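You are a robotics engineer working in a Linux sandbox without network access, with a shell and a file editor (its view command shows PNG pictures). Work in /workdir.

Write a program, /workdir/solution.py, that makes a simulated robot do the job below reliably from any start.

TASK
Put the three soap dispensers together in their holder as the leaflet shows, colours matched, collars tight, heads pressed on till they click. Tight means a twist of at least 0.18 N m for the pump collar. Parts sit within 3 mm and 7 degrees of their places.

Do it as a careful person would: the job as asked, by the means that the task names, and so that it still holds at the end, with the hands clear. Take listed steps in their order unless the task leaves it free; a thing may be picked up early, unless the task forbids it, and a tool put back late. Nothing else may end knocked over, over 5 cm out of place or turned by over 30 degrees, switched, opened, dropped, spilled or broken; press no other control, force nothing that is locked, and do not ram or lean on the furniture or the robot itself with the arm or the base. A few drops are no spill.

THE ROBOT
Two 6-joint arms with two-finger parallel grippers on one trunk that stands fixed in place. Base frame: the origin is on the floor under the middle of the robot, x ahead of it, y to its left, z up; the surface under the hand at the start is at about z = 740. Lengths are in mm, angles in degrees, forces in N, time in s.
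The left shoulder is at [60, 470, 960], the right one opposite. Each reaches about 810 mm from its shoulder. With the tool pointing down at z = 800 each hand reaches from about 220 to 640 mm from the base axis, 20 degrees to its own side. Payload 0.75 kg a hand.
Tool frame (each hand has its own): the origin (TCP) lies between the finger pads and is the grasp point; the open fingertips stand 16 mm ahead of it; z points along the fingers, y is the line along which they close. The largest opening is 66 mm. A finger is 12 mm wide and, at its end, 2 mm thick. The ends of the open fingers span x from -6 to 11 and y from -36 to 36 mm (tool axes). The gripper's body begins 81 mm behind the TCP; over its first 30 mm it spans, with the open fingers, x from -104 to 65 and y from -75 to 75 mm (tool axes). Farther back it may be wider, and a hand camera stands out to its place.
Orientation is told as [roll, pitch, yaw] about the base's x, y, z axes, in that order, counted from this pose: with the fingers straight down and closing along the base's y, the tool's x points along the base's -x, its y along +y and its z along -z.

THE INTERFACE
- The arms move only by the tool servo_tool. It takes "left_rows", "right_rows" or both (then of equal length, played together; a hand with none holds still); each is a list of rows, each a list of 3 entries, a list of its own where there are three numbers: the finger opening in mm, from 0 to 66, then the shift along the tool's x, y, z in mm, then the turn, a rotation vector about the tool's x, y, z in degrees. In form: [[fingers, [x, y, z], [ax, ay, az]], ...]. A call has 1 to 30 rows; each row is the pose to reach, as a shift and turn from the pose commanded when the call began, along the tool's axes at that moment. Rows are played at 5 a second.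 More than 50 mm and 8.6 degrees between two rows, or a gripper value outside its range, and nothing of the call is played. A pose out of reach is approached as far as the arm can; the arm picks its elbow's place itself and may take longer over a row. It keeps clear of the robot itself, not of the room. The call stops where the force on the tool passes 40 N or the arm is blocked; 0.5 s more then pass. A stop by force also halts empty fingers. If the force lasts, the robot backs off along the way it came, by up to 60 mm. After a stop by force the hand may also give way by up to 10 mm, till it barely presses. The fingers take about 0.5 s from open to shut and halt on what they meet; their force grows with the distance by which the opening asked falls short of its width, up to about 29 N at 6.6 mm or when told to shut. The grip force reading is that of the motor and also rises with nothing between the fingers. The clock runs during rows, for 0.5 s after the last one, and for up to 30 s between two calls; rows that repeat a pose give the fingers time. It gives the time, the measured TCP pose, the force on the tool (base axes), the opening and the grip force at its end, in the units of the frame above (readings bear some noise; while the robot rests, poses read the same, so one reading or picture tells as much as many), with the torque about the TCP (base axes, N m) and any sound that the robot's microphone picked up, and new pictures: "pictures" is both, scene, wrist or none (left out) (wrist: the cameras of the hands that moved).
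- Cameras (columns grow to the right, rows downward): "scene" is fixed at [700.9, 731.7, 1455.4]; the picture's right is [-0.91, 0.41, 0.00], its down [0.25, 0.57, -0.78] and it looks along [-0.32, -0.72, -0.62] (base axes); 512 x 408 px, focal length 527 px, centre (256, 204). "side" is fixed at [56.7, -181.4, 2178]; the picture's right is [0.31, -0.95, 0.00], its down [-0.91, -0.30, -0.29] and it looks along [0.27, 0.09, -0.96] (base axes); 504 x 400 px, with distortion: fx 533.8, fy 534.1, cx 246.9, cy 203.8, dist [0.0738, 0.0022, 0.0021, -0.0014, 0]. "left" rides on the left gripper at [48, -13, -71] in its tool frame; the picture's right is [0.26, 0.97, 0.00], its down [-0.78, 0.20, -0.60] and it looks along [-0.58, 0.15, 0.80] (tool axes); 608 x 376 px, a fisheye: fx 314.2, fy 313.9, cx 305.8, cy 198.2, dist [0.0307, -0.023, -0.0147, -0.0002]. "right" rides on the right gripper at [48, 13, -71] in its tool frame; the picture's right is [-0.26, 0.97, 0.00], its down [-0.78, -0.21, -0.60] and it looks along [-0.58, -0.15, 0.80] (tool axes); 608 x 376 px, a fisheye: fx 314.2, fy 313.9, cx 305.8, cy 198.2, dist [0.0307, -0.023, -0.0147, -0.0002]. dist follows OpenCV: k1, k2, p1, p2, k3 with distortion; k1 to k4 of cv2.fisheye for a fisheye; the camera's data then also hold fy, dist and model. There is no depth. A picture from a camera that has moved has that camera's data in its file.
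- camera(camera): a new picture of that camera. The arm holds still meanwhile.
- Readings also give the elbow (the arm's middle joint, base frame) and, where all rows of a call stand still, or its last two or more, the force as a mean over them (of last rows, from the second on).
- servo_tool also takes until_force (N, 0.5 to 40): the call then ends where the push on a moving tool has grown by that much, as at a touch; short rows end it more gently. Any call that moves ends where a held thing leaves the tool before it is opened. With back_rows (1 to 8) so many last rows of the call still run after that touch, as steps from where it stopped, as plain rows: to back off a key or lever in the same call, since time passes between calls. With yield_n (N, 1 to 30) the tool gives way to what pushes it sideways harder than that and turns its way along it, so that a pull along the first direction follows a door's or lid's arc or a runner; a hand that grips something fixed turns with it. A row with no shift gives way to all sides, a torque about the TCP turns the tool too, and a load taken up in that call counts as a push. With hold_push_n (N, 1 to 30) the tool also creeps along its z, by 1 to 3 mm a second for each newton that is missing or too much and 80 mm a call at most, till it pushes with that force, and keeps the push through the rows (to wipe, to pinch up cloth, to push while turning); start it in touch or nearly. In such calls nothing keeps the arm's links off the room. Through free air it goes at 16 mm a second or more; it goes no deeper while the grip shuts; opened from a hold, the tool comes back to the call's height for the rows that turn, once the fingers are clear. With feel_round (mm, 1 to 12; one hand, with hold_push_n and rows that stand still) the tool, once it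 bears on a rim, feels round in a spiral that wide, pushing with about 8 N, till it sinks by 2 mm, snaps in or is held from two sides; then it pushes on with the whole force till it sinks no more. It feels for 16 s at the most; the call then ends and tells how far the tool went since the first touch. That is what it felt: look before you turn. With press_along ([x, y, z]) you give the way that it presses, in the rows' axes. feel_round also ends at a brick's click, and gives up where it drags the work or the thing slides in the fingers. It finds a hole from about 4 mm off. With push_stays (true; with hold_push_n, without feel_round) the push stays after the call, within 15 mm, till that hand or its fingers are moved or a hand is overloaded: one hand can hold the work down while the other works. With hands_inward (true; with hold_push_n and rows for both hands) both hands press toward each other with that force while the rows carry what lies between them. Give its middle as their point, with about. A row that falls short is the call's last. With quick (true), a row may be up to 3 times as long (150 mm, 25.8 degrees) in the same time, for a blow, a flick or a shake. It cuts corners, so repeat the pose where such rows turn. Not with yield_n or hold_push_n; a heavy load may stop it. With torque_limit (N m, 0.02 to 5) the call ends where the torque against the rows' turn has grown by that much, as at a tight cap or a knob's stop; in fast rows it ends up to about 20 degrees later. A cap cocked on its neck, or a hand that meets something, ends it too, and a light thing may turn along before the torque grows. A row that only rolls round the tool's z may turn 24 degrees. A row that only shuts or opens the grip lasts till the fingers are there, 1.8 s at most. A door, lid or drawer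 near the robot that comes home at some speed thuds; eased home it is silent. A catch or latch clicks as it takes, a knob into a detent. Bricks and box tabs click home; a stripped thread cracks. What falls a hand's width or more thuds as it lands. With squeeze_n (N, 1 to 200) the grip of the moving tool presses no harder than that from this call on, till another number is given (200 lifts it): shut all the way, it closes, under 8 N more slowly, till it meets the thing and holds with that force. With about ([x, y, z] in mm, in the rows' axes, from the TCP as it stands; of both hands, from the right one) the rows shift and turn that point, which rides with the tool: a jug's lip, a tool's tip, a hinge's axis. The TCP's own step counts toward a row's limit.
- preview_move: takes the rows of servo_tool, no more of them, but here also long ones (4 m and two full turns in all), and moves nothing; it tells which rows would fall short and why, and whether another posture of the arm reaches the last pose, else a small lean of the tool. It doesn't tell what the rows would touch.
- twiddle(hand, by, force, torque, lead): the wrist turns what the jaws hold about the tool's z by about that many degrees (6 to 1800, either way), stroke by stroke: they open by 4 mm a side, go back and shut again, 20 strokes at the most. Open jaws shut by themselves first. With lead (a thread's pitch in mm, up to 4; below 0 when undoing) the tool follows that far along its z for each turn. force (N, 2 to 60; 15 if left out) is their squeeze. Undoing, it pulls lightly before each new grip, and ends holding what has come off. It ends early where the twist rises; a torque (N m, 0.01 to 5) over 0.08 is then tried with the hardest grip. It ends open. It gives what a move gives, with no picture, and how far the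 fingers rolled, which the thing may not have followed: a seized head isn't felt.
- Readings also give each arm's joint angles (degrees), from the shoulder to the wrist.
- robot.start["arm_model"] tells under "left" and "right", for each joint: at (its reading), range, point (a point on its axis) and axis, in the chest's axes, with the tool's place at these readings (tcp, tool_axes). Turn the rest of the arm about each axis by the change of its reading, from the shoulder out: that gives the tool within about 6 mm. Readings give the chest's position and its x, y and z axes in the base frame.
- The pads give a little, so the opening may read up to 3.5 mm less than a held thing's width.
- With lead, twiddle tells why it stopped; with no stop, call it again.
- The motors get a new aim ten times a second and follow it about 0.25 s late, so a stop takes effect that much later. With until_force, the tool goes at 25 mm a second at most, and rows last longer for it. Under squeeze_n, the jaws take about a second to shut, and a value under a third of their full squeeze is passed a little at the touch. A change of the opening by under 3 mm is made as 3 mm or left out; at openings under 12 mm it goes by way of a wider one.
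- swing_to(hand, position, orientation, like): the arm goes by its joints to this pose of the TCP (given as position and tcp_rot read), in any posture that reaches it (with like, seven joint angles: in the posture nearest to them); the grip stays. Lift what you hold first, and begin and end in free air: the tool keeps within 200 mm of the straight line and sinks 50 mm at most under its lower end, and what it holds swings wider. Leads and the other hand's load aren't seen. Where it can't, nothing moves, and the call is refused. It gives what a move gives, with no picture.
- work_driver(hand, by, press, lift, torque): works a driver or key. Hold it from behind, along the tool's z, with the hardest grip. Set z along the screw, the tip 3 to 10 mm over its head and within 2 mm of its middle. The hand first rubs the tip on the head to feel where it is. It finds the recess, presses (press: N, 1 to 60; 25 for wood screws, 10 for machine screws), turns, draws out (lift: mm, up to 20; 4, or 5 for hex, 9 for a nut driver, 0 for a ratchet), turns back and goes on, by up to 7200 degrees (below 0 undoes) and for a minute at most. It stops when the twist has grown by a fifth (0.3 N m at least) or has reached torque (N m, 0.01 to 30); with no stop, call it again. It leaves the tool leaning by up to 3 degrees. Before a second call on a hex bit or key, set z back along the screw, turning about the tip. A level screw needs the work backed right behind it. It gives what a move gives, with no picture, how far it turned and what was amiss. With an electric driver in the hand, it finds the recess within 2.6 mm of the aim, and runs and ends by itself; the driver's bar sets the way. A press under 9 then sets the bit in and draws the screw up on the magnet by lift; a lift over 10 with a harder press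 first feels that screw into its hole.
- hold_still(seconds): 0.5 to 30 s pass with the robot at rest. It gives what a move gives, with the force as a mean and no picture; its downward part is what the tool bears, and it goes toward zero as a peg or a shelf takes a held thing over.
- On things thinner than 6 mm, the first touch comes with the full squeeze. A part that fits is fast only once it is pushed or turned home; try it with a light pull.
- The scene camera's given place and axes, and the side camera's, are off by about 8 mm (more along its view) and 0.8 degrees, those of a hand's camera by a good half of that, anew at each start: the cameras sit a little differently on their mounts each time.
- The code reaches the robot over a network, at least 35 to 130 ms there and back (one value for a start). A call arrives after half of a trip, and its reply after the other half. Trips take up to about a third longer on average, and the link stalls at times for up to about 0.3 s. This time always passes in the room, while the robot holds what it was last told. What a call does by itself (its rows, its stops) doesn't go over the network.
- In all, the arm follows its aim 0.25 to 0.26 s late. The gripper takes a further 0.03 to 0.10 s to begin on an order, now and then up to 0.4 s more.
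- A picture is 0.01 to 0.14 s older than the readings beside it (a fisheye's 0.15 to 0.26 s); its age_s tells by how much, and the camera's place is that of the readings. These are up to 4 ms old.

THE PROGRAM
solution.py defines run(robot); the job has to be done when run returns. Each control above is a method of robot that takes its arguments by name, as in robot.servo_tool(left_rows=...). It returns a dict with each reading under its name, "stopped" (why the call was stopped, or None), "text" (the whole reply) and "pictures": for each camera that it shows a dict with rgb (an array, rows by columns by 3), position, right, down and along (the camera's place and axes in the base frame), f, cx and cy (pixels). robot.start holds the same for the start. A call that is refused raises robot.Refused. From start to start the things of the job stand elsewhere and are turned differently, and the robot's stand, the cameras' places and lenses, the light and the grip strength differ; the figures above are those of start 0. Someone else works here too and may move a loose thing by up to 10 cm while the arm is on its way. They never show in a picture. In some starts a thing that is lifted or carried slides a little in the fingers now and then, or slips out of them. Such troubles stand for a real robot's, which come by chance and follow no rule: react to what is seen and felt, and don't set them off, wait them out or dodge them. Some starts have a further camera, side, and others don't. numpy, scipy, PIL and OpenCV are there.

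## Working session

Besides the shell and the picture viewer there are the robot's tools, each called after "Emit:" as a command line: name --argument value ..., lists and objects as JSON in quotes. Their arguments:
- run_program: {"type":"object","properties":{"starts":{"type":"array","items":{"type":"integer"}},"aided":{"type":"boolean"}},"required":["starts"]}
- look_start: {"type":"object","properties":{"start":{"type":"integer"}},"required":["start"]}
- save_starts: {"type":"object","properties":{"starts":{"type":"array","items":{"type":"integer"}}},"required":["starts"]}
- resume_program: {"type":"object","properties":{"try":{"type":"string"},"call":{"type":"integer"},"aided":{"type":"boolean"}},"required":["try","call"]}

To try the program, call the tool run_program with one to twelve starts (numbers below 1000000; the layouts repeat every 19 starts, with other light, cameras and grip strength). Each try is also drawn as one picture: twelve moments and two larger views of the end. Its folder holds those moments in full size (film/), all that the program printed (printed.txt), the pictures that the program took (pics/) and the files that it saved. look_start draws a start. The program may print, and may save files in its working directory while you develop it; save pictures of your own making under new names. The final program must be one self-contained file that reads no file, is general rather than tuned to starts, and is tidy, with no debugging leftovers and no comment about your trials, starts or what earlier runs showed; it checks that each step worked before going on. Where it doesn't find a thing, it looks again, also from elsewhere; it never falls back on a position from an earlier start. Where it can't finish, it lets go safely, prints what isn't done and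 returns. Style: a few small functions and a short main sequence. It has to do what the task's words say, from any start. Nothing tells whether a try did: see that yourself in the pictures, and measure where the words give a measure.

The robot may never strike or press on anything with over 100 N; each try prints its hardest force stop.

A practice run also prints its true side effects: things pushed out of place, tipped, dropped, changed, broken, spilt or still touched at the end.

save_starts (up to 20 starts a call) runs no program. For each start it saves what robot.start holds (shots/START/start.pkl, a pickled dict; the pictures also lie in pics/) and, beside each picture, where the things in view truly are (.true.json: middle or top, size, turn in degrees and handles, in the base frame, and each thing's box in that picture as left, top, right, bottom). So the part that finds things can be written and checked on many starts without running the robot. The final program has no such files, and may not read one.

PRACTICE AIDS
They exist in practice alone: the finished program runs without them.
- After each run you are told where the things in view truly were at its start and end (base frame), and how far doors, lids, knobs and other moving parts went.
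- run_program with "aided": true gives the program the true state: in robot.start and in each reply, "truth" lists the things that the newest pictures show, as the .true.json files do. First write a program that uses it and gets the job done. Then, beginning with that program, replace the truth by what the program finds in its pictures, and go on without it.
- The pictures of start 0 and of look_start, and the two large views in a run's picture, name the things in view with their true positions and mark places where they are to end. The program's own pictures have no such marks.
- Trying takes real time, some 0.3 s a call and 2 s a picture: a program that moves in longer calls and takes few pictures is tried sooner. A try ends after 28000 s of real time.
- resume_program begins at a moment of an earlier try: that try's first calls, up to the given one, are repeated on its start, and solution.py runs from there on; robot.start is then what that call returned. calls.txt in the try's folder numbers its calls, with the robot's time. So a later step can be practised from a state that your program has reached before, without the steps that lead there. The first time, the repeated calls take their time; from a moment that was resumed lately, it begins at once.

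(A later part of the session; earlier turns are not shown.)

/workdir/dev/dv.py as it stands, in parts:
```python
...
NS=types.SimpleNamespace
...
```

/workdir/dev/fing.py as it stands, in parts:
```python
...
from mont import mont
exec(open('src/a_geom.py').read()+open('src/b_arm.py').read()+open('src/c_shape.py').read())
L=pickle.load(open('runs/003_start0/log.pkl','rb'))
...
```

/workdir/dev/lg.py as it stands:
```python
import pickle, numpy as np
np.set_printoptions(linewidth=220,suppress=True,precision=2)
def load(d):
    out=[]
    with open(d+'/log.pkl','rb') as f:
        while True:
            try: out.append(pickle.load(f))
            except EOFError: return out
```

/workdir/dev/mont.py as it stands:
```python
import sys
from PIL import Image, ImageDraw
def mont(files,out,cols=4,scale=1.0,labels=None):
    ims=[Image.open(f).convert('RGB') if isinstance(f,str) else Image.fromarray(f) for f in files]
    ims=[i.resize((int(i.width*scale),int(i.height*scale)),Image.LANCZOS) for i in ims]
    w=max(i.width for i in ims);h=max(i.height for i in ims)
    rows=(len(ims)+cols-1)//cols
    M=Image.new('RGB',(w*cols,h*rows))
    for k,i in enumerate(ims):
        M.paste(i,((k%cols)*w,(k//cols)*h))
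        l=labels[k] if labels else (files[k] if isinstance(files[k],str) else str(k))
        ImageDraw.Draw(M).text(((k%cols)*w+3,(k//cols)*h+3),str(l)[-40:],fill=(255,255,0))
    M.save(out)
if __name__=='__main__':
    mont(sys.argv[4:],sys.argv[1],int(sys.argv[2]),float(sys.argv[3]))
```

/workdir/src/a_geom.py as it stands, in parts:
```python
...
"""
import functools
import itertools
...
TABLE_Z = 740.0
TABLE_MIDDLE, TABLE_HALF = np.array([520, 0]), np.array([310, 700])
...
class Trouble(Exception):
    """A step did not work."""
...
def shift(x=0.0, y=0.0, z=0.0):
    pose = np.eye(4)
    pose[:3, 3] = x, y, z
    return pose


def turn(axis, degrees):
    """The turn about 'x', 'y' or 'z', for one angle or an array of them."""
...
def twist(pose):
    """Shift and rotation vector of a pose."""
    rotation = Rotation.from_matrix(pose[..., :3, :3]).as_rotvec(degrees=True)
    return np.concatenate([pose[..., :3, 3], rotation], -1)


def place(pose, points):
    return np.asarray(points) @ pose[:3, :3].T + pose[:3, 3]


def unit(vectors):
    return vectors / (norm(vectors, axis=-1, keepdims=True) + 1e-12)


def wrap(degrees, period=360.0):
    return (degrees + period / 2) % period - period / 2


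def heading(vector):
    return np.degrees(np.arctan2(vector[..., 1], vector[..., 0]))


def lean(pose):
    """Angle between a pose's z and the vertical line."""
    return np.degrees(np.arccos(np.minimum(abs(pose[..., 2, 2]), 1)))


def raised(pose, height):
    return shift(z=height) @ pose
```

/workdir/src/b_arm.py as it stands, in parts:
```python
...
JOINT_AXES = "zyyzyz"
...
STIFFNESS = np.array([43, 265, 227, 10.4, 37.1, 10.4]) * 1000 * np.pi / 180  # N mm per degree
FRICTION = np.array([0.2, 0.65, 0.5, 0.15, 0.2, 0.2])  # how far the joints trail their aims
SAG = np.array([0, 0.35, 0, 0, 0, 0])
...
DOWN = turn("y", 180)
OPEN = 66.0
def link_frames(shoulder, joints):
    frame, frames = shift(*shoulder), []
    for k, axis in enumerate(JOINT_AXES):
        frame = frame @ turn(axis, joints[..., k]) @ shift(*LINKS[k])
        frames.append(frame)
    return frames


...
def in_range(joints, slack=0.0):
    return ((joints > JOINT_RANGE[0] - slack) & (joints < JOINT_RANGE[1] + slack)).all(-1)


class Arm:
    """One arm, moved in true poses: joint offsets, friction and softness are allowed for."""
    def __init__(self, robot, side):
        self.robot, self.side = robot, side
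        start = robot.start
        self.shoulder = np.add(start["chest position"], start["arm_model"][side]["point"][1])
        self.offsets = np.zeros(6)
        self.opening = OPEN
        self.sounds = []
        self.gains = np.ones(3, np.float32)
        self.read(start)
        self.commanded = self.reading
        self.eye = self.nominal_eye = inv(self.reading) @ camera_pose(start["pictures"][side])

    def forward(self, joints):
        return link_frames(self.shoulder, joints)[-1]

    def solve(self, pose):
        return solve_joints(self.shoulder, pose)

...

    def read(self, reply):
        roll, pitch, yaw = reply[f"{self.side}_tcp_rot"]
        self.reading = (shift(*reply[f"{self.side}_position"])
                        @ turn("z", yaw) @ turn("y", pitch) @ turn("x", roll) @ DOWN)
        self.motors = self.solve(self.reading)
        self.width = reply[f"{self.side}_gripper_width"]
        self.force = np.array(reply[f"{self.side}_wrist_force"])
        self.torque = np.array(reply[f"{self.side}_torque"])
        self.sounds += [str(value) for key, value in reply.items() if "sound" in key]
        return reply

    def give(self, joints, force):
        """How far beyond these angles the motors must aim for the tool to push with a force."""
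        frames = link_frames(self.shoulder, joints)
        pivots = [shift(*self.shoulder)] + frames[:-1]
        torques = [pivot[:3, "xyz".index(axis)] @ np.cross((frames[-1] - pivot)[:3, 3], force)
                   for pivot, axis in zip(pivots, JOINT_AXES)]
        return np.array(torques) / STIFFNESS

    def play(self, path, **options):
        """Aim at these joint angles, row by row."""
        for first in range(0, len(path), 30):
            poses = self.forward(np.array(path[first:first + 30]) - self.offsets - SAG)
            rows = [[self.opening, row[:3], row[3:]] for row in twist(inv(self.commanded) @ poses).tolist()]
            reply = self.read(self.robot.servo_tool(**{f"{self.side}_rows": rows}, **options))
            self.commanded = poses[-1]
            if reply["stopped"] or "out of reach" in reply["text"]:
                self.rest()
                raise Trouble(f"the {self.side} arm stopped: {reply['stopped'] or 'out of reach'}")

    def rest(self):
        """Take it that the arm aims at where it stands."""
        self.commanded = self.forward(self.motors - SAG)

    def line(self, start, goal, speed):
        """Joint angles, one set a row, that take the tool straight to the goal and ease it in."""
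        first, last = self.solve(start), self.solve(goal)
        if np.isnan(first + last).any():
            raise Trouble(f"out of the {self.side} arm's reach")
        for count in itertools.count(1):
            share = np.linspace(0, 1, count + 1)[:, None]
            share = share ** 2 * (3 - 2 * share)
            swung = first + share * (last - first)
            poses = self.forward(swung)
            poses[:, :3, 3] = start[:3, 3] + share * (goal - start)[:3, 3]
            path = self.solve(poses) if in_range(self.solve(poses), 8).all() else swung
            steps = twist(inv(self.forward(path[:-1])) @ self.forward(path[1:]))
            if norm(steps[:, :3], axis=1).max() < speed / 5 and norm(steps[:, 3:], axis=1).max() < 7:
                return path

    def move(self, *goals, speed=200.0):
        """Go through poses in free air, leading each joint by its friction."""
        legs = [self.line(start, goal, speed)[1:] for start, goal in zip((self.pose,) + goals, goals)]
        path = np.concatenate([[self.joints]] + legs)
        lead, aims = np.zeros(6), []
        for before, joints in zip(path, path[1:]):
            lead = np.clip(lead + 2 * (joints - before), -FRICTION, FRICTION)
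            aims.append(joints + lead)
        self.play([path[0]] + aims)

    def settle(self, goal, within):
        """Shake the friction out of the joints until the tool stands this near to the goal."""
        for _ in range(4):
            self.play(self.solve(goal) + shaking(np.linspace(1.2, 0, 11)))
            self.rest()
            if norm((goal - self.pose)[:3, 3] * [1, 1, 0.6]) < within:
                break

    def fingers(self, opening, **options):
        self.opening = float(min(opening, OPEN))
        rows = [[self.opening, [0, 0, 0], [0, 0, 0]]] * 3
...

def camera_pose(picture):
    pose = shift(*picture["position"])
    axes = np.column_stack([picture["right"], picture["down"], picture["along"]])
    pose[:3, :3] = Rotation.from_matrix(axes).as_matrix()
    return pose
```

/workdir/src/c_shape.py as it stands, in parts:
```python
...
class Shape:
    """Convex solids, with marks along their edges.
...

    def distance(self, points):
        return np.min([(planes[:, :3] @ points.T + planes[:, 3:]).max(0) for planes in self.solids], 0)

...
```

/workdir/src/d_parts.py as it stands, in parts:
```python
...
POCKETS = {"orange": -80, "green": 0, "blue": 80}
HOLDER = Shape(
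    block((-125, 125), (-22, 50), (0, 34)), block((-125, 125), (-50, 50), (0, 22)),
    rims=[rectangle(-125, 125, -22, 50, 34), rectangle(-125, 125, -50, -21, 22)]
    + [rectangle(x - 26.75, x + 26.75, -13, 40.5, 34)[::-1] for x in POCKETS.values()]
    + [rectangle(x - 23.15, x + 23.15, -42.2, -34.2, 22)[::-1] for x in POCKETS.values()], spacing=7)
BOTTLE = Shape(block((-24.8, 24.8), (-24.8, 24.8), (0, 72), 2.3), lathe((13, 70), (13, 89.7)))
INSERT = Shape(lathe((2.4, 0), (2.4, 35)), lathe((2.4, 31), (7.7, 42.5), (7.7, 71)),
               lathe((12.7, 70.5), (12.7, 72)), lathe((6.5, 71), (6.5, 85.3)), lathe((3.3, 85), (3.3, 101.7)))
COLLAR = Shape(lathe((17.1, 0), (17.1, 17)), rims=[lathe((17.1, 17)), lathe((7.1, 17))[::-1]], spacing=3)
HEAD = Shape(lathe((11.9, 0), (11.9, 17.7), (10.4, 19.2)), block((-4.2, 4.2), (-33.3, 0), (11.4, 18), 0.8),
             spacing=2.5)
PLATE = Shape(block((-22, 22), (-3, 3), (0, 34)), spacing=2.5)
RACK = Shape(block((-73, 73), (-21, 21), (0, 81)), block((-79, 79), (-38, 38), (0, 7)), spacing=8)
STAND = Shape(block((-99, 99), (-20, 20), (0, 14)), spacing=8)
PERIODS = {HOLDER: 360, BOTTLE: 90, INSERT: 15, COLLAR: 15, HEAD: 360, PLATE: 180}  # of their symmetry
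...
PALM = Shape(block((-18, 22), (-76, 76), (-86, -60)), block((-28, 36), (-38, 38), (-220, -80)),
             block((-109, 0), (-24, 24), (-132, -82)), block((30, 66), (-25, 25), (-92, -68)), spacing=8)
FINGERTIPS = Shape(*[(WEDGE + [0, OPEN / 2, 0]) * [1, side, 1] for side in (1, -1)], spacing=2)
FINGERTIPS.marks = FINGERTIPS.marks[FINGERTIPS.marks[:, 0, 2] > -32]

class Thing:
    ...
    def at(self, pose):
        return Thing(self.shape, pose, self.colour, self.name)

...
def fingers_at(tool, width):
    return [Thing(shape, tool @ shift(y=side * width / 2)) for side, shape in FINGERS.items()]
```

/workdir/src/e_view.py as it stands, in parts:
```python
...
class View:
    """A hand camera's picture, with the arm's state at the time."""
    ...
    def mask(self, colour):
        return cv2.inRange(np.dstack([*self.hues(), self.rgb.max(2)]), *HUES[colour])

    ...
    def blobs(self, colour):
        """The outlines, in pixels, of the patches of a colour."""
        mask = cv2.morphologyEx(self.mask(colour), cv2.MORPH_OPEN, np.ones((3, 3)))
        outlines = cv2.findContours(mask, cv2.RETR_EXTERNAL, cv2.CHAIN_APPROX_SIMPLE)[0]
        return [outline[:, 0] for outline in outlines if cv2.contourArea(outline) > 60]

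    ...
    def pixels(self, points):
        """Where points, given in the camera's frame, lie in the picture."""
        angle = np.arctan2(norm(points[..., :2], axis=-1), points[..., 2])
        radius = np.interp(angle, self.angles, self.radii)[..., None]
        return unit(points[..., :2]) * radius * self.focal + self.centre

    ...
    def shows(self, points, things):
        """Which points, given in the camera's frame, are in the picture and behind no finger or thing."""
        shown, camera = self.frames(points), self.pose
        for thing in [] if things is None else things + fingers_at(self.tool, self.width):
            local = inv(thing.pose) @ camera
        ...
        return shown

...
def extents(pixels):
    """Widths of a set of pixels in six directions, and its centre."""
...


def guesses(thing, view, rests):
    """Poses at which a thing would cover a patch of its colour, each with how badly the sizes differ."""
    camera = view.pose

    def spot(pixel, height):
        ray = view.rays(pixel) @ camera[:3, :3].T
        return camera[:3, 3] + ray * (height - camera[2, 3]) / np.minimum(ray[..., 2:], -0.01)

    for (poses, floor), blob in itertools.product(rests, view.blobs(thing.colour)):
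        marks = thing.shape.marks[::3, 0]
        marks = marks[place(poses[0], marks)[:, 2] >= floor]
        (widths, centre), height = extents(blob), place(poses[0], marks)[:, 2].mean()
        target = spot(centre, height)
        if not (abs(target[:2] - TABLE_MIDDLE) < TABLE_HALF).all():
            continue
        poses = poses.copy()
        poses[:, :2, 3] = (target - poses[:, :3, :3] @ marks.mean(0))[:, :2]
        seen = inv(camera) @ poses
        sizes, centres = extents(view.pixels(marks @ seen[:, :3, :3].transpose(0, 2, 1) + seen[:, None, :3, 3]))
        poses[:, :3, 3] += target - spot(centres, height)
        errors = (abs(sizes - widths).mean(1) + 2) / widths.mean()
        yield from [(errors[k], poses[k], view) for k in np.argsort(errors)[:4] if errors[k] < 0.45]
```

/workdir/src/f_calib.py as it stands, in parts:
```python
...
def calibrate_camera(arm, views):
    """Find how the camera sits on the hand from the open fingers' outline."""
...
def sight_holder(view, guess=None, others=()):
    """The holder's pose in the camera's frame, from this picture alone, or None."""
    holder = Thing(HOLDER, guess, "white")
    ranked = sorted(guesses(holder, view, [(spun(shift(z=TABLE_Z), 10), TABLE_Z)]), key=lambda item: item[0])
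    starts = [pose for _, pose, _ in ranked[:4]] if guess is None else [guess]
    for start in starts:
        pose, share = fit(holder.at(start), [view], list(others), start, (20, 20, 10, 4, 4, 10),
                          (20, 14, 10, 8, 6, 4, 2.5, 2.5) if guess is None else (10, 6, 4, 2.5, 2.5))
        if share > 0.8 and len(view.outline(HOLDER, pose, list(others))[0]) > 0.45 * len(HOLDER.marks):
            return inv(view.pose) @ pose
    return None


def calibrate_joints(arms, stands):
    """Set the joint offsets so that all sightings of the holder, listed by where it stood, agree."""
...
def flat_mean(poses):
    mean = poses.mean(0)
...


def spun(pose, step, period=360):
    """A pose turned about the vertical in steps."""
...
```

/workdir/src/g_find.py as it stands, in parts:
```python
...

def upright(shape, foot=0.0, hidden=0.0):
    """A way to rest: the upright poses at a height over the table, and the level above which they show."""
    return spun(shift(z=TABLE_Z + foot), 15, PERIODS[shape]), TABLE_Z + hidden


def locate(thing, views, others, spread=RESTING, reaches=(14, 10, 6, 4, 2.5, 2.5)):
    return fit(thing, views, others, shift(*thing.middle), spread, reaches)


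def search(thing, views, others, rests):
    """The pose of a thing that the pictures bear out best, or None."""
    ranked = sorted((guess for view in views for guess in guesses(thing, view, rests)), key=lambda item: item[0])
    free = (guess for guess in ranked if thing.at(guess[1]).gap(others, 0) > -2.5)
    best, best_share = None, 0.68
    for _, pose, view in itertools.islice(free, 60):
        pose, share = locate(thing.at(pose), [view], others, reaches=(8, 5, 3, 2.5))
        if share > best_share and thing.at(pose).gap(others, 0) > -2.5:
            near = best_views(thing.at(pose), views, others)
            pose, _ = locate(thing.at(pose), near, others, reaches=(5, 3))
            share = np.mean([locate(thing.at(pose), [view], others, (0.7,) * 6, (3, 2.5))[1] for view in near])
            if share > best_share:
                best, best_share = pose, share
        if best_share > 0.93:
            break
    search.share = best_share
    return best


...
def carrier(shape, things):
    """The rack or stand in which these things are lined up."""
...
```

```bash
cd /workdir
python - <<'E'
s=open('src/b_arm.py').read()
a=s.index("FRICTION = ");b=s.index("DOWN = ")
s=s[:a]+"FRICTION = np.array([0.3, 0.55, 0.45, 0.17, 0.1, 0.38])  # how far the joints trail their aims\nSAG = np.array([0, 0.85, 0.5, 0, 0, 0])\n"+s[b:]
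s=s.replace("        self.commanded = self.reading\n        self.eye","        self.rest()\n        self.eye")
a=s.index("    def give(");b=s.index("def camera_pose")
s=s[:a]+'''    def rest(self):
        """Take it that the arm aims at where it stands, as it does after a stop."""
        self.trim, self.lead = -SAG, np.zeros(6)
        self.aim = self.joints
        self.commanded = self.forward(self.motors + self.trim)

    def levers(self, joints):
        """How far the tool shifts for a radian of each joint."""
        frames = link_frames(self.shoulder, joints)
        pivots = [shift(*self.shoulder)] + frames[:-1]
        return np.array([np.cross(pivot[:3, "xyz".index(axis)], (frames[-1] - pivot)[:3, 3])
                         for pivot, axis in zip(pivots, JOINT_AXES)])

    def give(self, joints, force):
        """How far beyond these angles the motors must aim for the tool to push with a force."""
        return self.levers(joints) @ force / STIFFNESS

    def play(self, aims, **options):
        """Aim at these joint angles, row by row."""
        for first in range(0, len(aims), 30):
            poses = self.forward(np.array(aims[first:first + 30]) - self.offsets + self.trim)
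            rows = [[self.opening, row[:3], row[3:]] for row in twist(inv(self.commanded) @ poses).tolist()]
            reply = self.read(self.robot.servo_tool(**{f"{self.side}_rows": rows}, **options))
            self.commanded, self.aim = poses[-1], aims[-1]
            if reply["stopped"] or "out of reach" in reply["text"]:
                self.rest()
                raise Trouble(f"the {self.side} arm stopped: {reply['stopped'] or 'out of reach'}")

    def line(self, start, goal, speed):
        """Joint angles, one set a row, that take the tool straight to the goal and ease it in."""
        first, last = self.solve(start), self.solve(goal)
        if np.isnan(first + last).any():
            raise Trouble(f"out of the {self.side} arm's reach")
        for count in itertools.count(1):
            share = np.linspace(0, 1, count + 1)[:, None]
            share = share ** 2 * (3 - 2 * share)
            swung = first + share * (last - first)
            poses = self.forward(swung)
            poses[:, :3, 3] = start[:3, 3] + share * (goal - start)[:3, 3]
            path = self.solve(poses) if in_range(self.solve(poses), 8).all() else swung
            steps = twist(inv(self.forward(path[:-1])) @ self.forward(path[1:]))
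            if norm(steps[:, :3], axis=1).max() < speed / 5 and norm(steps[:, 3:], axis=1).max() < 7:
                return path

    def move(self, *goals, speed=200.0, free=True):
        """Go through poses, leading each joint by its friction. In free air, learn from where it ends."""
        legs = [self.line(start, goal, speed)[1:] for start, goal in zip((self.pose,) + goals, goals)]
        path, aims = np.concatenate([[self.joints]] + legs), [self.joints + self.lead]
        for before, joints in zip(path, path[1:]):
            self.lead = np.clip(self.lead + 2 * (joints - before), -FRICTION, FRICTION)
            aims.append(joints + self.lead)
        self.play(aims)
        if free:
            self.trim = self.trim + 0.5 * np.clip(path[-1] - self.joints, -1.5, 1.5)

    def nudge(self, goal, within):
        """Bring the tool this near to the goal with the three big joints, which make the finest steps."""
        for _ in range(6):
            error = (goal - self.pose)[:3, 3]
            if norm(error[:2]) < within and abs(error[2]) < 1.5:
                return
            step = np.degrees(np.linalg.solve(self.levers(self.joints)[:3].T, error * [1, 1, 0.5]))
            step = np.append(step, np.zeros(3))
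            lead = np.clip(self.lead + 2 * step, -FRICTION, FRICTION)
            self.play([self.aim + 0.8 * (step + lead - self.lead)])
            self.lead = lead

    def fingers(self, opening, **options):
        self.opening = float(min(opening, OPEN))
        rows = [[self.opening, [0, 0, 0], [0, 0, 0]]] * 3
        self.read(self.robot.servo_tool(**{f"{self.side}_rows": rows}, **options))

    def look(self):
        rows = {f"{self.side}_rows": [[self.opening, [0, 0, 0], [0, 0, 0]]]}
        return View(self, self.read(self.robot.servo_tool(**rows, pictures="wrist"))["pictures"][self.side])

    def lookout(self, bearing, reach, tilt, roll):
        """A pose high over the table; the bearing counts toward the other arm."""
        inward = 1 if self.side == "right" else -1
        return (shift(*self.shoulder[:2], TABLE_Z + 260) @ turn("z", inward * bearing) @ shift(reach)
                @ turn("y", -tilt) @ turn("x", inward * roll / 3) @ turn("z", inward * roll) @ DOWN)


'''+s[b:]
open('src/b_arm.py','w').write(s)
s=open('src/d_parts.py').read()
s+='''def hand_at(tool, width):
    return fingers_at(tool, width) + [Thing(PALM, tool)]


PAD = shift(2.5, 0, 10)  # where the fingers bear on a part


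def grips(height, width, yaws, tilts, cost=0.0, pad=PAD):
    """Ways to hold a part: the tool's pose in its frame, the width between the fingers and a cost."""
    return [(shift(z=height) @ turn("z", yaw) @ turn("y", -tilt) @ DOWN @ inv(pad), width, cost + (tilt / 25) ** 2)
            for yaw in yaws for tilt in tilts]


ROUND = range(0, 360, 15)
GRIPS = {
    BOTTLE: grips(58, 50, range(0, 360, 90), range(-40, 61, 10)) + grips(82, 26, ROUND, range(0, 51, 10), 2),
    INSERT: grips(80, 13, ROUND, range(0, 61, 10)),
    COLLAR: grips(9.5, 34, ROUND, range(0, 41, 10)),
    HEAD: grips(10.5, 24, [yaw for yaw in ROUND if abs(wrap(yaw, 180)) >= 45], range(0, 41, 10)),
    PLATE: grips(27, 44, (90, 270), range(-50, 51, 5)),
    HOLDER: [(shift(x, 14) @ pose, width, cost) for x in (-40, 40)
             for pose, width, cost in grips(21, 26.5, (90, 270), range(-30, 31, 10))],
}
SEATS = {BOTTLE: (13.75, 10), INSERT: (13.75, 29.5), COLLAR: (13.75, 86.5), HEAD: (13.75, 121), PLATE: (-38.2, 10)}
DEPTHS = {BOTTLE: 24, INSERT: 71, COLLAR: 45, HEAD: 11, PLATE: 12}  # of the straight way into the seat
NAMES = {BOTTLE: "bottle", INSERT: "pump insert", COLLAR: "collar", HEAD: "pump head", PLATE: "name plate"}


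class Part(Thing):
    def __init__(self, shape, bay):
        super().__init__(shape, None, "white" if shape in (INSERT, COLLAR) else bay, f"{NAMES[shape]} ({bay})")
        self.bay, self.seat = bay, shift(POCKETS[bay], *SEATS[shape])
        self.placed = False


'''
open('src/d_parts.py','w').write(s)
E
cat > src/h_bench.py <<'E'
# ---------------------------------------------------------------- the bench

LOOKOUTS = [(62, 300, 0, 10), (66, 510, 0, -35), (52, 420, -15, 35), (48, 630, 30, 0), (42, 380, 5, -20),
            (38, 520, 10, 25), (20, 500, 5, -10), (22, 270, -5, 15), (-8, 440, 0, 10), (-8, 235, -5, -15)]
CELL = 5.0
CELLS = np.stack(np.meshgrid(np.arange(180, 860, CELL), np.arange(-720, 720, CELL), [TABLE_Z], indexing="ij"),
                 -1)[:, :, 0]


class Bench:
    """The arms, and what is known of the table and the things on it."""

    def __init__(self, robot):
        self.arms = [Arm(robot, "right"), Arm(robot, "left")]
        self.holder = Thing(HOLDER, None, "white", "holder")
        self.parts = [Part(shape, bay) for shape in SEATS for bay in POCKETS]
        self.fixtures = []
        self.views = []

    def things(self, *but):
        return [thing for thing in [self.holder] + self.parts + self.fixtures
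                if thing.pose is not None and thing not in but]

    def part(self, shape, bay):
        return next(part for part in self.parts if part.shape is shape and part.bay == bay)

    def move_holder(self, pose):
        """Note a new pose of the holder, and of all that sits in it."""
        for part in self.parts:
            if part.placed:
                part.pose = pose @ inv(self.holder.pose) @ part.pose
        self.holder.pose = pose

    def make_way(self, arm):
        for other in self.arms:
            home = other.lookout(*LOOKOUTS[-1])
            if other is not arm and norm((home - other.pose)[:3, 3]) > 50:
                travel(self, other, home)


def survey(bench):
    bench.views = []
    for arm in bench.arms:
        bench.make_way(arm)
        for lookout in LOOKOUTS:
            travel(bench, arm, arm.lookout(*lookout))
            bench.views.append(arm.look())


def calibrate(bench):
    for arm in bench.arms:
        calibrate_camera(arm, [view for view in bench.views if view.arm is arm][::3])
    for _ in range(2):
        sightings = [(view, sight_holder(view, bench.holder.pose)) for view in bench.views]
        sightings = [(view, seen) for view, seen in sightings if seen is not None]
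        if not sightings:
            raise Trouble("the holder is not found")
        calibrate_joints(bench.arms, [sightings])
        bench.holder.pose = flat_mean(np.array([view.pose @ seen for view, seen in sightings]))
    bench.stands = [sightings]


def find_parts(bench):
    for shape, base, foot, hidden in [(BOTTLE, None, 0, 0), (INSERT, RACK, 12, 82), (PLATE, STAND, 4, 15),
                                      (HEAD, None, 0, 0), (COLLAR, None, 0, 0)]:
        parts = [part for part in bench.parts if part.shape is shape]
        for part in parts:
            top = Thing(shape.above(hidden - foot), None, part.colour)
            part.pose = search(top, bench.views, bench.things(), upright(shape, foot))
            if part.pose is None:
                raise Trouble(f"the {part.name} is not found")
        if base:
            bench.fixtures.append(carrier(base, parts))


def map_table(bench):
    """Mark where the table is free or under a loose thing, and take what else stands on it for tall."""
    bare = np.zeros(CELLS.shape[:2], bool)
    for view in bench.views:
        points = place(inv(view.pose), CELLS)
        seen = cv2.remap(cv2.erode(view.mask("table"), None), view.pixels(points).astype(np.float32), None, 0)
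        bare |= (seen > 0) & view.shows(points.reshape(-1, 3), []).reshape(bare.shape)
    for thing in bench.things():
        bare |= (thing.shape.distance(place(inv(thing.pose), CELLS.reshape(-1, 3))) < 25).reshape(bare.shape)
    bare = ~ndimage.binary_opening(~bare, np.ones((7, 7)))
    patches = ndimage.label(ndimage.binary_opening(bare, np.ones((7, 7))))[0]
    bench.bare = patches == np.bincount(patches[patches > 0]).argmax()
    edges = ConvexHull(CELLS[bench.bare][:, :2]).equations
    patches, count = ndimage.label(~bench.bare & (CELLS[..., :2] @ edges[:, :2].T + edges[:, 2] < -20).all(-1))
    for foot in (CELLS[patches == k + 1] for k in range(count)):
        if len(foot) > 40:
            bench.fixtures.append(Thing(Shape(np.concatenate([foot, foot + [70, 0, 230]]), spacing=25), np.eye(4)))


E
python - <<'E'
s=open('/workdir/src/c_shape.py').read()
s=s.replace('''    def distance(self''','''    def above(self, level):
        """The same shape, known in pictures only by its marks above a level."""
        upper = copy.copy(self)
        upper.marks = self.marks[self.marks[:, 0, 2] >= level]
        return upper

    def distance(self''')
open('/workdir/src/c_shape.py','w').write(s)
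s=open('/workdir/src/a_geom.py').read().replace("import functools","import copy\nimport functools");open('/workdir/src/a_geom.py','w').write(s)
s=open('/workdir/src/d_parts.py').read().replace("spacing=2)\nFINGERTIPS.marks = FINGERTIPS.marks[FINGERTIPS.marks[:, 0, 2] > -32]","spacing=2).above(-32)");open('/workdir/src/d_parts.py','w').write(s)
s=open('/workdir/src/e_view.py').read()
s=s.replace('''    for (poses, floor), blob in itertools.product(rests, view.blobs(thing.colour)):
        marks = thing.shape.marks[::3, 0]
        marks = marks[place(poses[0], marks)[:, 2] >= floor]
        (widths, centre), height = extents(blob), place(poses[0], marks)[:, 2].mean()
        target = spot(centre, height)
        if not (abs(target[:2] - TABLE_MIDDLE) < TABLE_HALF).all():
            continue
        poses = poses.copy()
''','''    marks = thing.shape.marks[::3, 0]
    height = rests[:, 2:3] @ np.append(marks.mean(0), 1)
    for blob in view.blobs(thing.colour):
        widths, centre = extents(blob)
        target = spot(centre, height)
        if not (abs(target[:, :2] - TABLE_MIDDLE) < TABLE_HALF).all():
            continue
        poses = rests.copy()
''')
open('/workdir/src/e_view.py','w').write(s)
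s=open('/workdir/src/f_calib.py').read().replace("[(spun(shift(z=TABLE_Z), 10), TABLE_Z)]","spun(shift(z=TABLE_Z), 10)");open('/workdir/src/f_calib.py','w').write(s)
s=open('/workdir/src/g_find.py').read()
a=s.index("def upright");b=s.index("def locate")
s=s[:a]+'''def upright(shape, foot=0.0):
    return spun(shift(z=TABLE_Z + foot), 15, PERIODS[shape])


'''+s[b:]
s=s.replace("    search.share = best_share\n","")
open('/workdir/src/g_find.py','w').write(s)
E
cat > src/i_plan.py <<'E'
# ---------------------------------------------------------------- planning

HOVER = shift(z=-45)


def opening_for(width):
    return min(width + (13 if width == 44 else 20), OPEN)


def strain(arm, poses):
    """How awkward tool poses are for an arm; infinite out of its reach."""
    joints = arm.solve(poses)
    cost = (joints[..., 5] / 110) ** 2 + (joints[..., 3] / 50) ** 2 + np.maximum(45 - joints[..., 2], 0) / 12
    return np.where(in_range(joints), cost, np.inf)


def clearance(tool, width, things):
    """How far a hand stays from the things, and its palm from the table."""
    hand = hand_at(tool, width)
    floor = place(tool, PALM.points)[:, 2].min() - TABLE_Z
    return min([floor] + [piece.gap(things, 12) for piece in hand])


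def options(part, goals, arms, steepest):
    """Arm, grip, width and goal for each way within reach to take a part to a goal, the cheapest first."""
    holds = [grip for grip in GRIPS[part.shape] if lean(grip[0]) < steepest]
    poses, lift, found = np.array([grip[0] for grip in holds]), DEPTHS[part.shape] + 20, []
    for arm in arms:
        tools = np.concatenate([[part.pose], goals])[:, None] @ poses
        strains = np.maximum(strain(arm, tools), strain(arm, raised(tools, lift)))
        costs = 0.6 * strains[0] + strains[1:] + [grip[2] for grip in holds]
        found += [(costs[goal, grip], arm, *holds[grip][:2], goals[goal]) for goal, grip in np.argwhere(costs < 99)]
    return sorted(found, key=lambda option: option[0])


def plan(part, goals, arms, things, steepest=90):
    """The best of the options, counting how well the hand keeps clear; None if there is none."""
    @functools.cache
    def crowding(tool, width):
        tool = np.frombuffer(tool).reshape(4, 4)
        gap = min(clearance(pose, opening_for(width), things) for pose in (tool, tool @ HOVER))
        return np.inf if gap < 1.5 else 12 / gap - 1

    best, least = None, np.inf
    for cost, arm, grip, width, goal in options(part, goals, arms, steepest):
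        for pose in (part.pose, goal):
            if cost < least:
                cost += crowding((pose @ grip).round(4).tobytes(), width)
        if cost < least:
            best, least = (arm, grip, width, goal), cost - 0.3
    return best


def aloft(arm, pose, level):
    """The pose raised to a level, and drawn toward the shoulder as far as the reach requires."""
    pose = raised(pose, level - pose[2, 3])
    inward = unit(arm.shoulder[:2] - pose[:2, 3])
    poses = np.array([shift(*inward * way) @ pose for way in range(0, 120, 10)])
    return poses[in_range(arm.solve(poses), 3).argmax()]


def travel(bench, arm, goal):
    """Go up, across and down to a pose, no higher than it takes to pass over everything."""
    things, start = bench.things(arm.load), arm.pose
    for level in max(start[2, 3], goal[2, 3]) + np.arange(0, 200, 15):
        way = [aloft(arm, start, level), aloft(arm, goal, level)]
        if level > TABLE_Z + 235 or all(
                piece.gap(things, 12) >= 12 for tool in arm.forward(arm.line(*way, 130))
                for piece in hand_at(tool, arm.width) + arm.carried(tool)):
            break
    arm.move(*way, goal)


def free_spots(bench, part, keep_out):
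    """Places on the table with room for a part and the fingers, the nearest to the holder first."""
    room = 62 if part.shape in (BOTTLE, HEAD) else 45
    spots = CELLS[::4, ::4][ndimage.distance_transform_edt(bench.bare)[::4, ::4] * CELL > room]
    for thing in bench.things(part) + keep_out:
        spots = spots[thing.shape.distance(place(inv(thing.pose), spots)) > room - 12]
    ways = norm(spots - bench.holder.middle, axis=1) + norm(spots - part.middle, axis=1)
    return spots[np.argsort(ways)]


def seats(part, holder):
    return holder @ part.seat @ turn("z", np.arange(0, 360, PERIODS[part.shape]))


def steepest(part):
    return 5 if part.shape in (COLLAR, HEAD) else 90


def plan_stopover(bench, part, holder, keep_out=()):
    """A plan to set a part down on the table where it is out of the way and can go on to its seat."""
    things = bench.things(part)
    for spot in free_spots(bench, part, list(keep_out)):
        if min(norm((spot - arm.shoulder)[:2]) for arm in bench.arms) > REACHES[part.shape] - 15:
            continue
        goals = [goal for goal in shift(*spot[:2]) @ upright(part.shape)
                 if options(part.at(goal), seats(part, holder)[:4], bench.arms, steepest(part))]
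        goals = [goal @ turn("z", yaw) for goal in goals for yaw in range(0, 360, PERIODS[part.shape])]
        found = goals and plan(part, np.array(goals), bench.arms, things)
        if found:
            return found
    raise Trouble(f"there is no way to move the {part.name}")


REACHES = {BOTTLE: 660, INSERT: 655, COLLAR: 545, HEAD: 545}  # from a shoulder, with the lean that a part allows


def work_costs(bench, poses):
    """For poses of the holder, how much trouble it is to bring all parts to their seats."""
    total = 0
    for part in bench.parts:
        costs = []
        for arm in bench.arms:
            if part.shape is PLATE:
                holds = [grip for grip, _, _ in GRIPS[PLATE] if grip[1, 2] > 0.55 and grip[2, 0] < 0
                         and min(strain(arm, raised(part.pose @ turn("z", [0, 180]) @ grip, 35))) < 99]
                costs += [strain(arm, raised(poses @ part.seat @ grip, 35)) / 2 + lean(grip) / 30 for grip in holds]
                continue
            reach = REACHES[part.shape]
            far = norm((poses @ part.seat)[:, :2, 3] - arm.shoulder[:2], axis=1) - reach
            detour = 0 if norm(part.pose[:2, 3] - arm.shoulder[:2]) < reach + 25 else 9 if part.shape is INSERT else 1
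            costs.append(np.where(far < 0, np.maximum(1 + far / 25, 0) / 2 + detour, np.inf))
        total = total + np.min(costs, axis=0)
    return total


def sliding(start, goals, share):
    """The holder's poses on straight slides to the goals, at these shares of the way."""
    spin = wrap(heading(goals[..., :3, 0]) - heading(start[:3, 0]))
    poses = turn("z", heading(start[:3, 0]) + spin[..., None] * share)
    poses[..., :3, 3] = start[:3, 3] + share[:, None] * (goals - start)[..., None, :3, 3]
    return poses


def plan_slide(bench):
    """Where to slide the holder so that the arms can work on it, and the parts that are in the way."""
    start = bench.holder.pose
    goals = np.concatenate([[start]] + [shift(x, y) @ spun(shift(z=TABLE_Z), 10)
                                        for x in range(280, 480, 15) for y in range(-260, 260, 20)])
    costs = work_costs(bench, goals)
    moves = twist(inv(start) @ goals)
    costs[1:] += 2.5 + norm(moves[1:, :2], axis=1) / 100 + abs(moves[1:, 5]) / 50
    loose = [part for part in bench.parts if part.pose[2, 3] < TABLE_Z + 2 or part.shape not in (INSERT, PLATE)]
    fixed = np.concatenate([CELLS[ndimage.binary_dilation(bench.bare) & ~bench.bare][::2]]
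                           + [place(thing.pose, thing.shape.points[::2]) for thing in bench.fixtures[:2]])
    best, least = None, np.inf
    for k in np.argsort(costs):
        if costs[k] >= least:
            break
        path = sliding(start, goals[k], np.linspace(0, 1, 16))
        gaps = holder_gaps(path, fixed).min(1)
        if (gaps[1:] < np.minimum(14, gaps[0] + np.arange(15) * (k > 0))).any():
            continue
        gaps = holder_gaps(path, np.array([part.middle for part in loose]))
        near = gaps.min(0) < np.minimum([min(part.shape.radius, 36) + 14 for part in loose], gaps[0] - 1)
        if costs[k] + 1.5 * near.sum() < least:
            best, least = (goals[k], list(itertools.compress(loose, near))), costs[k] + 1.5 * near.sum()
    if best is None:
        raise Trouble("the holder cannot be brought within reach")
    return best


def holder_gaps(poses, points):
    """Level distances from the holder at each pose to each point."""
    local = (points - poses[:, None, :3, 3]) @ poses[:, :3, :2]
    return norm(np.maximum(abs(local) - [125, 50], 0), axis=-1)


E
python - <<'E'
s=open('/workdir/src/b_arm.py').read()
s=s.replace("        self.opening = OPEN\n","        self.opening, self.load, self.grip = OPEN, None, None\n")
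s=s.replace("    def read(self",'''    def carried(self, tool):
        return [self.load.at(tool @ inv(self.grip))] if self.load else []

    def read(self''')
open('/workdir/src/b_arm.py','w').write(s)
E
cat > dev/t_plan.py <<'E'
exec(open('dev/dv.py').read())
import time,json
def truth_bench(s):
    st=pickle.load(open(f'shots/{s}/start.pkl','rb'));B=Bench(NS(start=st));T={}
    for f in glob.glob(f'shots/{s}/pics/*.true.json'):
        for t in json.load(open(f))['things']: T[tuple(t['centre'])]=t
    T=list(T.values())
    for p in [B.holder]+B.parts:
        t=next((t for t in T if p.name.split(' (')[0] in t['name'] and (p.colour=='white' or p.colour in t['name'])),None)
        if t is None: print('   missing',p.name);continue
        T.remove(t);p.pose=shift(*t['centre'][:2],t['foot_top_z'][0])@turn('z',t['yaw'])@shift(y=10.7*(p.shape is HEAD))
    B.parts=[p for p in B.parts if p.pose is not None]
    B.fixtures=[carrier(RACK,[p for p in B.parts if p.shape is INSERT]),carrier(STAND,[p for p in B.parts if p.shape is PLATE])]
    B.bare=(CELLS[...,0]>222)&~((CELLS[...,0]>680)&(abs(CELLS[...,1]+60)<200))&(abs(CELLS[...,1])<640)
    return B
for s in map(int,sys.argv[1:]) if len(sys.argv)>1 else range(19):
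    B=truth_bench(s);t=time.time();out=[]
    try:
        g,way=plan_slide(B);print(s,twist(B.holder.pose)[[0,1,5]].round(),twist(g)[[0,1,5]].round(),[p.name for p in way],end=' ')
        for p in way: p.pose=plan_stopover(B,p,g,[B.holder.at(x) for x in sliding(B.holder.pose,g,np.linspace(0,1,10))])[3]
        B.holder.pose=g
        for p in B.parts:
            pl=plan(p,seats(p,g),B.arms,B.things(p),steepest(p));o=''
            if not pl: pl=plan_stopover(B,p,g);p.pose=pl[3];o=f'{pl[0].side[0]}{lean(pl[1]):.0f}>';pl=plan(p,seats(p,g),B.arms,B.things(p),steepest(p))
            out.append(o+(f'{pl[0].side[0]}{lean(pl[1]):.0f}' if pl else 'FAIL'));p.pose=g@p.seat
    except Trouble as e: out.append(str(e))
    print(*out,round(time.time()-t),'s',flush=True)
E
python dev/t_plan.py
```

```text
0 [421. -76. -88.] [ 325. -100. -110.] ['collar (orange)', 'pump head (orange)', 'pump head (green)'] Traceback (most recent call last):
  File "/workdir/dev/t_plan.py", line 24, in <module>
    if not pl: pl=plan_stopover(B,p,g);p.pose=pl[3];o=f'{pl[0].side[0]}{lean(pl[1]):.0f}>';pl=plan(p,seats(p,g),B.arms,B.things(p),steepest(p))
                  ~~~~~~~~~~~~~^^^^^^^
  File "/workdir/src/i_plan.py", line 96, in plan_stopover
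    if min(norm((spot - arm.shoulder)[:2]) for arm in bench.arms) > REACHES[part.shape] - 15:
                                                                    ~~~~~~~^^^^^^^^^^^^
KeyError: <__main__.Shape object at 0x7f420838ed50>
```

```bash
cd /workdir && cat > dev/t2.py <<'E'
exec(open('dev/dv.py').read())
H=shift(325,-100,740);P=[Part(s,b) for s in SEATS for b in POCKETS]
for p in P: p.pose=H@p.seat
pl=P[-2];oth=[Thing(HOLDER,H,name='holder')]+[p for p in P if p is not pl]
for g,w,c in GRIPS[PLATE]:
    if g[1,2]>.3:
        T=pl.pose@g;print(round(lean(g)),g[2,0]<0,[min((round(float(h.gap([o])),1),o.name) for o in oth) for h in hand_at(T,57)])
E
python dev/t2.py
```

```text
20 True [(7.7, 'holder'), (7.7, 'holder'), (2.8, 'pump head (green)')]
25 True [(7.4, 'holder'), (7.4, 'holder'), (7.8, 'pump head (green)')]
30 True [(7.2, 'holder'), (7.2, 'holder'), (13.4, 'pump head (green)')]
35 True [(7.0, 'holder'), (7.0, 'holder'), (19.6, 'pump head (green)')]
40 True [(6.9, 'holder'), (6.9, 'holder'), (26.4, 'pump head (green)')]
45 True [(6.9, 'holder'), (6.9, 'holder'), (30.0, 'bottle (blue)')]
50 True [(6.9, 'holder'), (6.9, 'holder'), (30.0, 'bottle (blue)')]
50 False [(8.1, 'holder'), (8.1, 'holder'), (27.2, 'pump head (green)')]
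45 False [(8.0, 'holder'), (8.0, 'holder'), (20.5, 'pump head (green)')]
40 False [(7.1, 'holder'), (7.1, 'holder'), (15.0, 'pump head (green)')]
35 False [(6.7, 'holder'), (6.7, 'holder'), (8.9, 'pump head (green)')]
30 False [(7.5, 'holder'), (7.5, 'holder'), (2.6, 'pump head (green)')]
25 False [(8.1, 'holder'), (8.1, 'holder'), (-4.4, 'pump head (green)')]
20 False [(8.3, 'holder'), (8.3, 'holder'), (-10.8, 'pump head (green)')]
```

```bash
cd /workdir && sed -i 's/            if not pl: pl=plan_stop/            if not pl and p.shape is PLATE:\n                for gr,w,c in GRIPS[PLATE]:\n                    if round(lean(gr)) in (25,35): print(B.arms[1].solve(p.pose@gr).round(),B.arms[1].solve(g@p.seat@gr).round(),clearance(p.pose@gr,57,B.things(p)),clearance(g@p.seat@gr,57,B.things(p)))\n&/' dev/t_plan.py; python dev/t_plan.py 0 2>&1 | head -9
```

```text
0 [421. -76. -88.] [ 325. -100. -110.] ['collar (orange)', 'pump head (orange)', 'pump head (green)'] [-27.  39.  97. -23.  73. -29.] [-65.  nan  nan  nan  nan  nan] 10.061085162942327 -28.104653383664022
[-30.  33. 103. -19.  63. -33.] [-67.  nan  nan  nan  nan  nan] 10.191941519457906 -25.770374622472772
[ -52.   21.  128.   50.   31. -111.] [-79.  nan  nan  nan  nan  nan] 9.43122864832462 7.43122864832462
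[ -58.   23.  130.   68.   36. -133.] [-81.  71.  29.  34.  66. -71.] 9.028647577510462 7.028647577510462
[-59.  24. 130.  69.  36.  46.] [-82.  70.  31.  34.  65. 107.] 10.061085162942327 6.738720315300693
[-53.  21. 128.  50.  31.  68.] [-79.  nan  nan  nan  nan  nan] 10.191941519457906 -4.356664510783659
[-30.  33. 104. -20.  63. 147.] [-67.  nan  nan  nan  nan  nan] 9.43122864832462 -26.888562968458075
[-27.  38.  98. -24.  73. 151.] [-65.  nan  nan  nan  nan  nan] 9.028647577510462 -26.373691249090708
Traceback (most recent call last):
```

```bash
cd /workdir && python - <<'E'
s=open('/workdir/src/i_plan.py').read()
s=s.replace('''def strain(arm, poses):
    """How awkward tool poses are for an arm; infinite out of its reach."""
    joints = arm.solve(poses)
''','''def strain(arm, poses, lift):
    """How awkward it is for an arm to take tool poses and rise from them; infinite out of its reach."""
    joints = arm.solve(np.array([poses, raised(poses, lift)]))
''').replace("cost, np.inf)\n\n\ndef clear","cost, np.inf).max(0)\n\n\ndef clear")
s=s.replace("np.maximum(strain(arm, tools), strain(arm, raised(tools, lift)))","strain(arm, tools, lift)")
s=s.replace('''if grip[1, 2] > 0.55 and grip[2, 0] < 0
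                         and min(strain(arm, raised(part.pose @ turn("z", [0, 180]) @ grip, 35))) < 99]
                costs += [strain(arm, raised(poses @ part.seat @ grip, 35)) / 2''','''if grip[1, 2] > 0.55
                         and min(strain(arm, part.pose @ turn("z", [0, 180]) @ grip, 35)) < 99]
                costs += [strain(arm, poses @ part.seat @ grip, 35) / 2''')
s=s.replace('''    costs = work_costs(bench, goals)
    moves = twist(inv(start) @ goals)
    costs[1:] += 2.5 + norm(moves[1:, :2], axis=1) / 100 + abs(moves[1:, 5]) / 50
''','''    moves = twist(inv(start) @ goals)
    costs = np.mean([work_costs(bench, shift(10, miss) @ goals) for miss in (-10, 10)], axis=0)
    costs += 2.5 + norm(moves[:, :2], axis=1) / 100 + abs(moves[:, 5]) / 50
    costs[0] = work_costs(bench, goals[:1])[0]
''')
open('/workdir/src/i_plan.py','w').write(s)
E
python dev/t_plan.py 2>&1 | cut -c1-250
```

```text
0 [421. -76. -88.] [295. -20. -90.] ['collar (orange)', 'pump head (orange)', 'pump head (green)'] there is no way to move the pump head (orange) 4 s
1 [ 500. -125.   78.] [370. -80. 170.] ['pump head (green)'] l40 l20 l10 r0 r0 r0 r0 r0 r0 r20>r0 r0 r0 l35 l25 l25 2 s
2 [410. -69. -92.] [295. -20. -90.] ['pump head (orange)', 'pump head (blue)'] l10 l0 l20 r10 r0 r0 r40>l0 r0 r0 l0 r0 r0 l25 l35 l35 2 s
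3 [ 502.  -61. -172.] [ 370. -100.  180.] ['collar (green)', 'pump head (green)'] l40 l30 l20 r0 r0 r0 r10>r0 r0 r0 r0 r0 r0 l25 l35 l20 2 s
4 [472.  11. -93.] [295.   0. -90.] ['collar (blue)'] l30 l0 l10 r20 r0 r0 r30>l0 r40>FAIL r0 r30>l0 r0 r0 l25 l35 l35 3 s
5 [412. -72.  -1.] [310. -20. -90.] ['collar (green)'] r40 l0 l20 r10 r0 r0 r40>l0 l10>FAIL r0 there is no way to move the pump head (orange) 7 s
6 [ 509.  -95. -119.] [ 370. -160. -150.] [] l40 l40 l50 r0 r0 r0 r0 r0 r0 r0 r0 r0 l25 l25 l30 2 s
Traceback (most recent call last):
  File "/workdir/dev/t_plan.py", line 19, in <module>
    g,way=plan_slide(B);print(s,twist(B.holder.pose)[[0,1,5]].round(),twist(g)[[0,1,5]].round(),[p.name for p in way],end=' ')
          ~~~~~~~~~~^^^
  File "/workdir/src/i_plan.py", line 143, in plan_slide
    costs = np.mean([work_costs(bench, shift(10, miss) @ goals) for miss in (-10, 10)], axis=0)
                     ~~~~~~~~~~^^^^^^^^^^^^^^^^^^^^^^^^^^^^^^^^
  File "/workdir/src/i_plan.py", line 125, in work_costs
    total = total + np.min(costs, axis=0)
                    ~~~~~~^^^^^^^^^^^^^^^
ValueError: zero-size array to reduction operation minimum which has no identity
```

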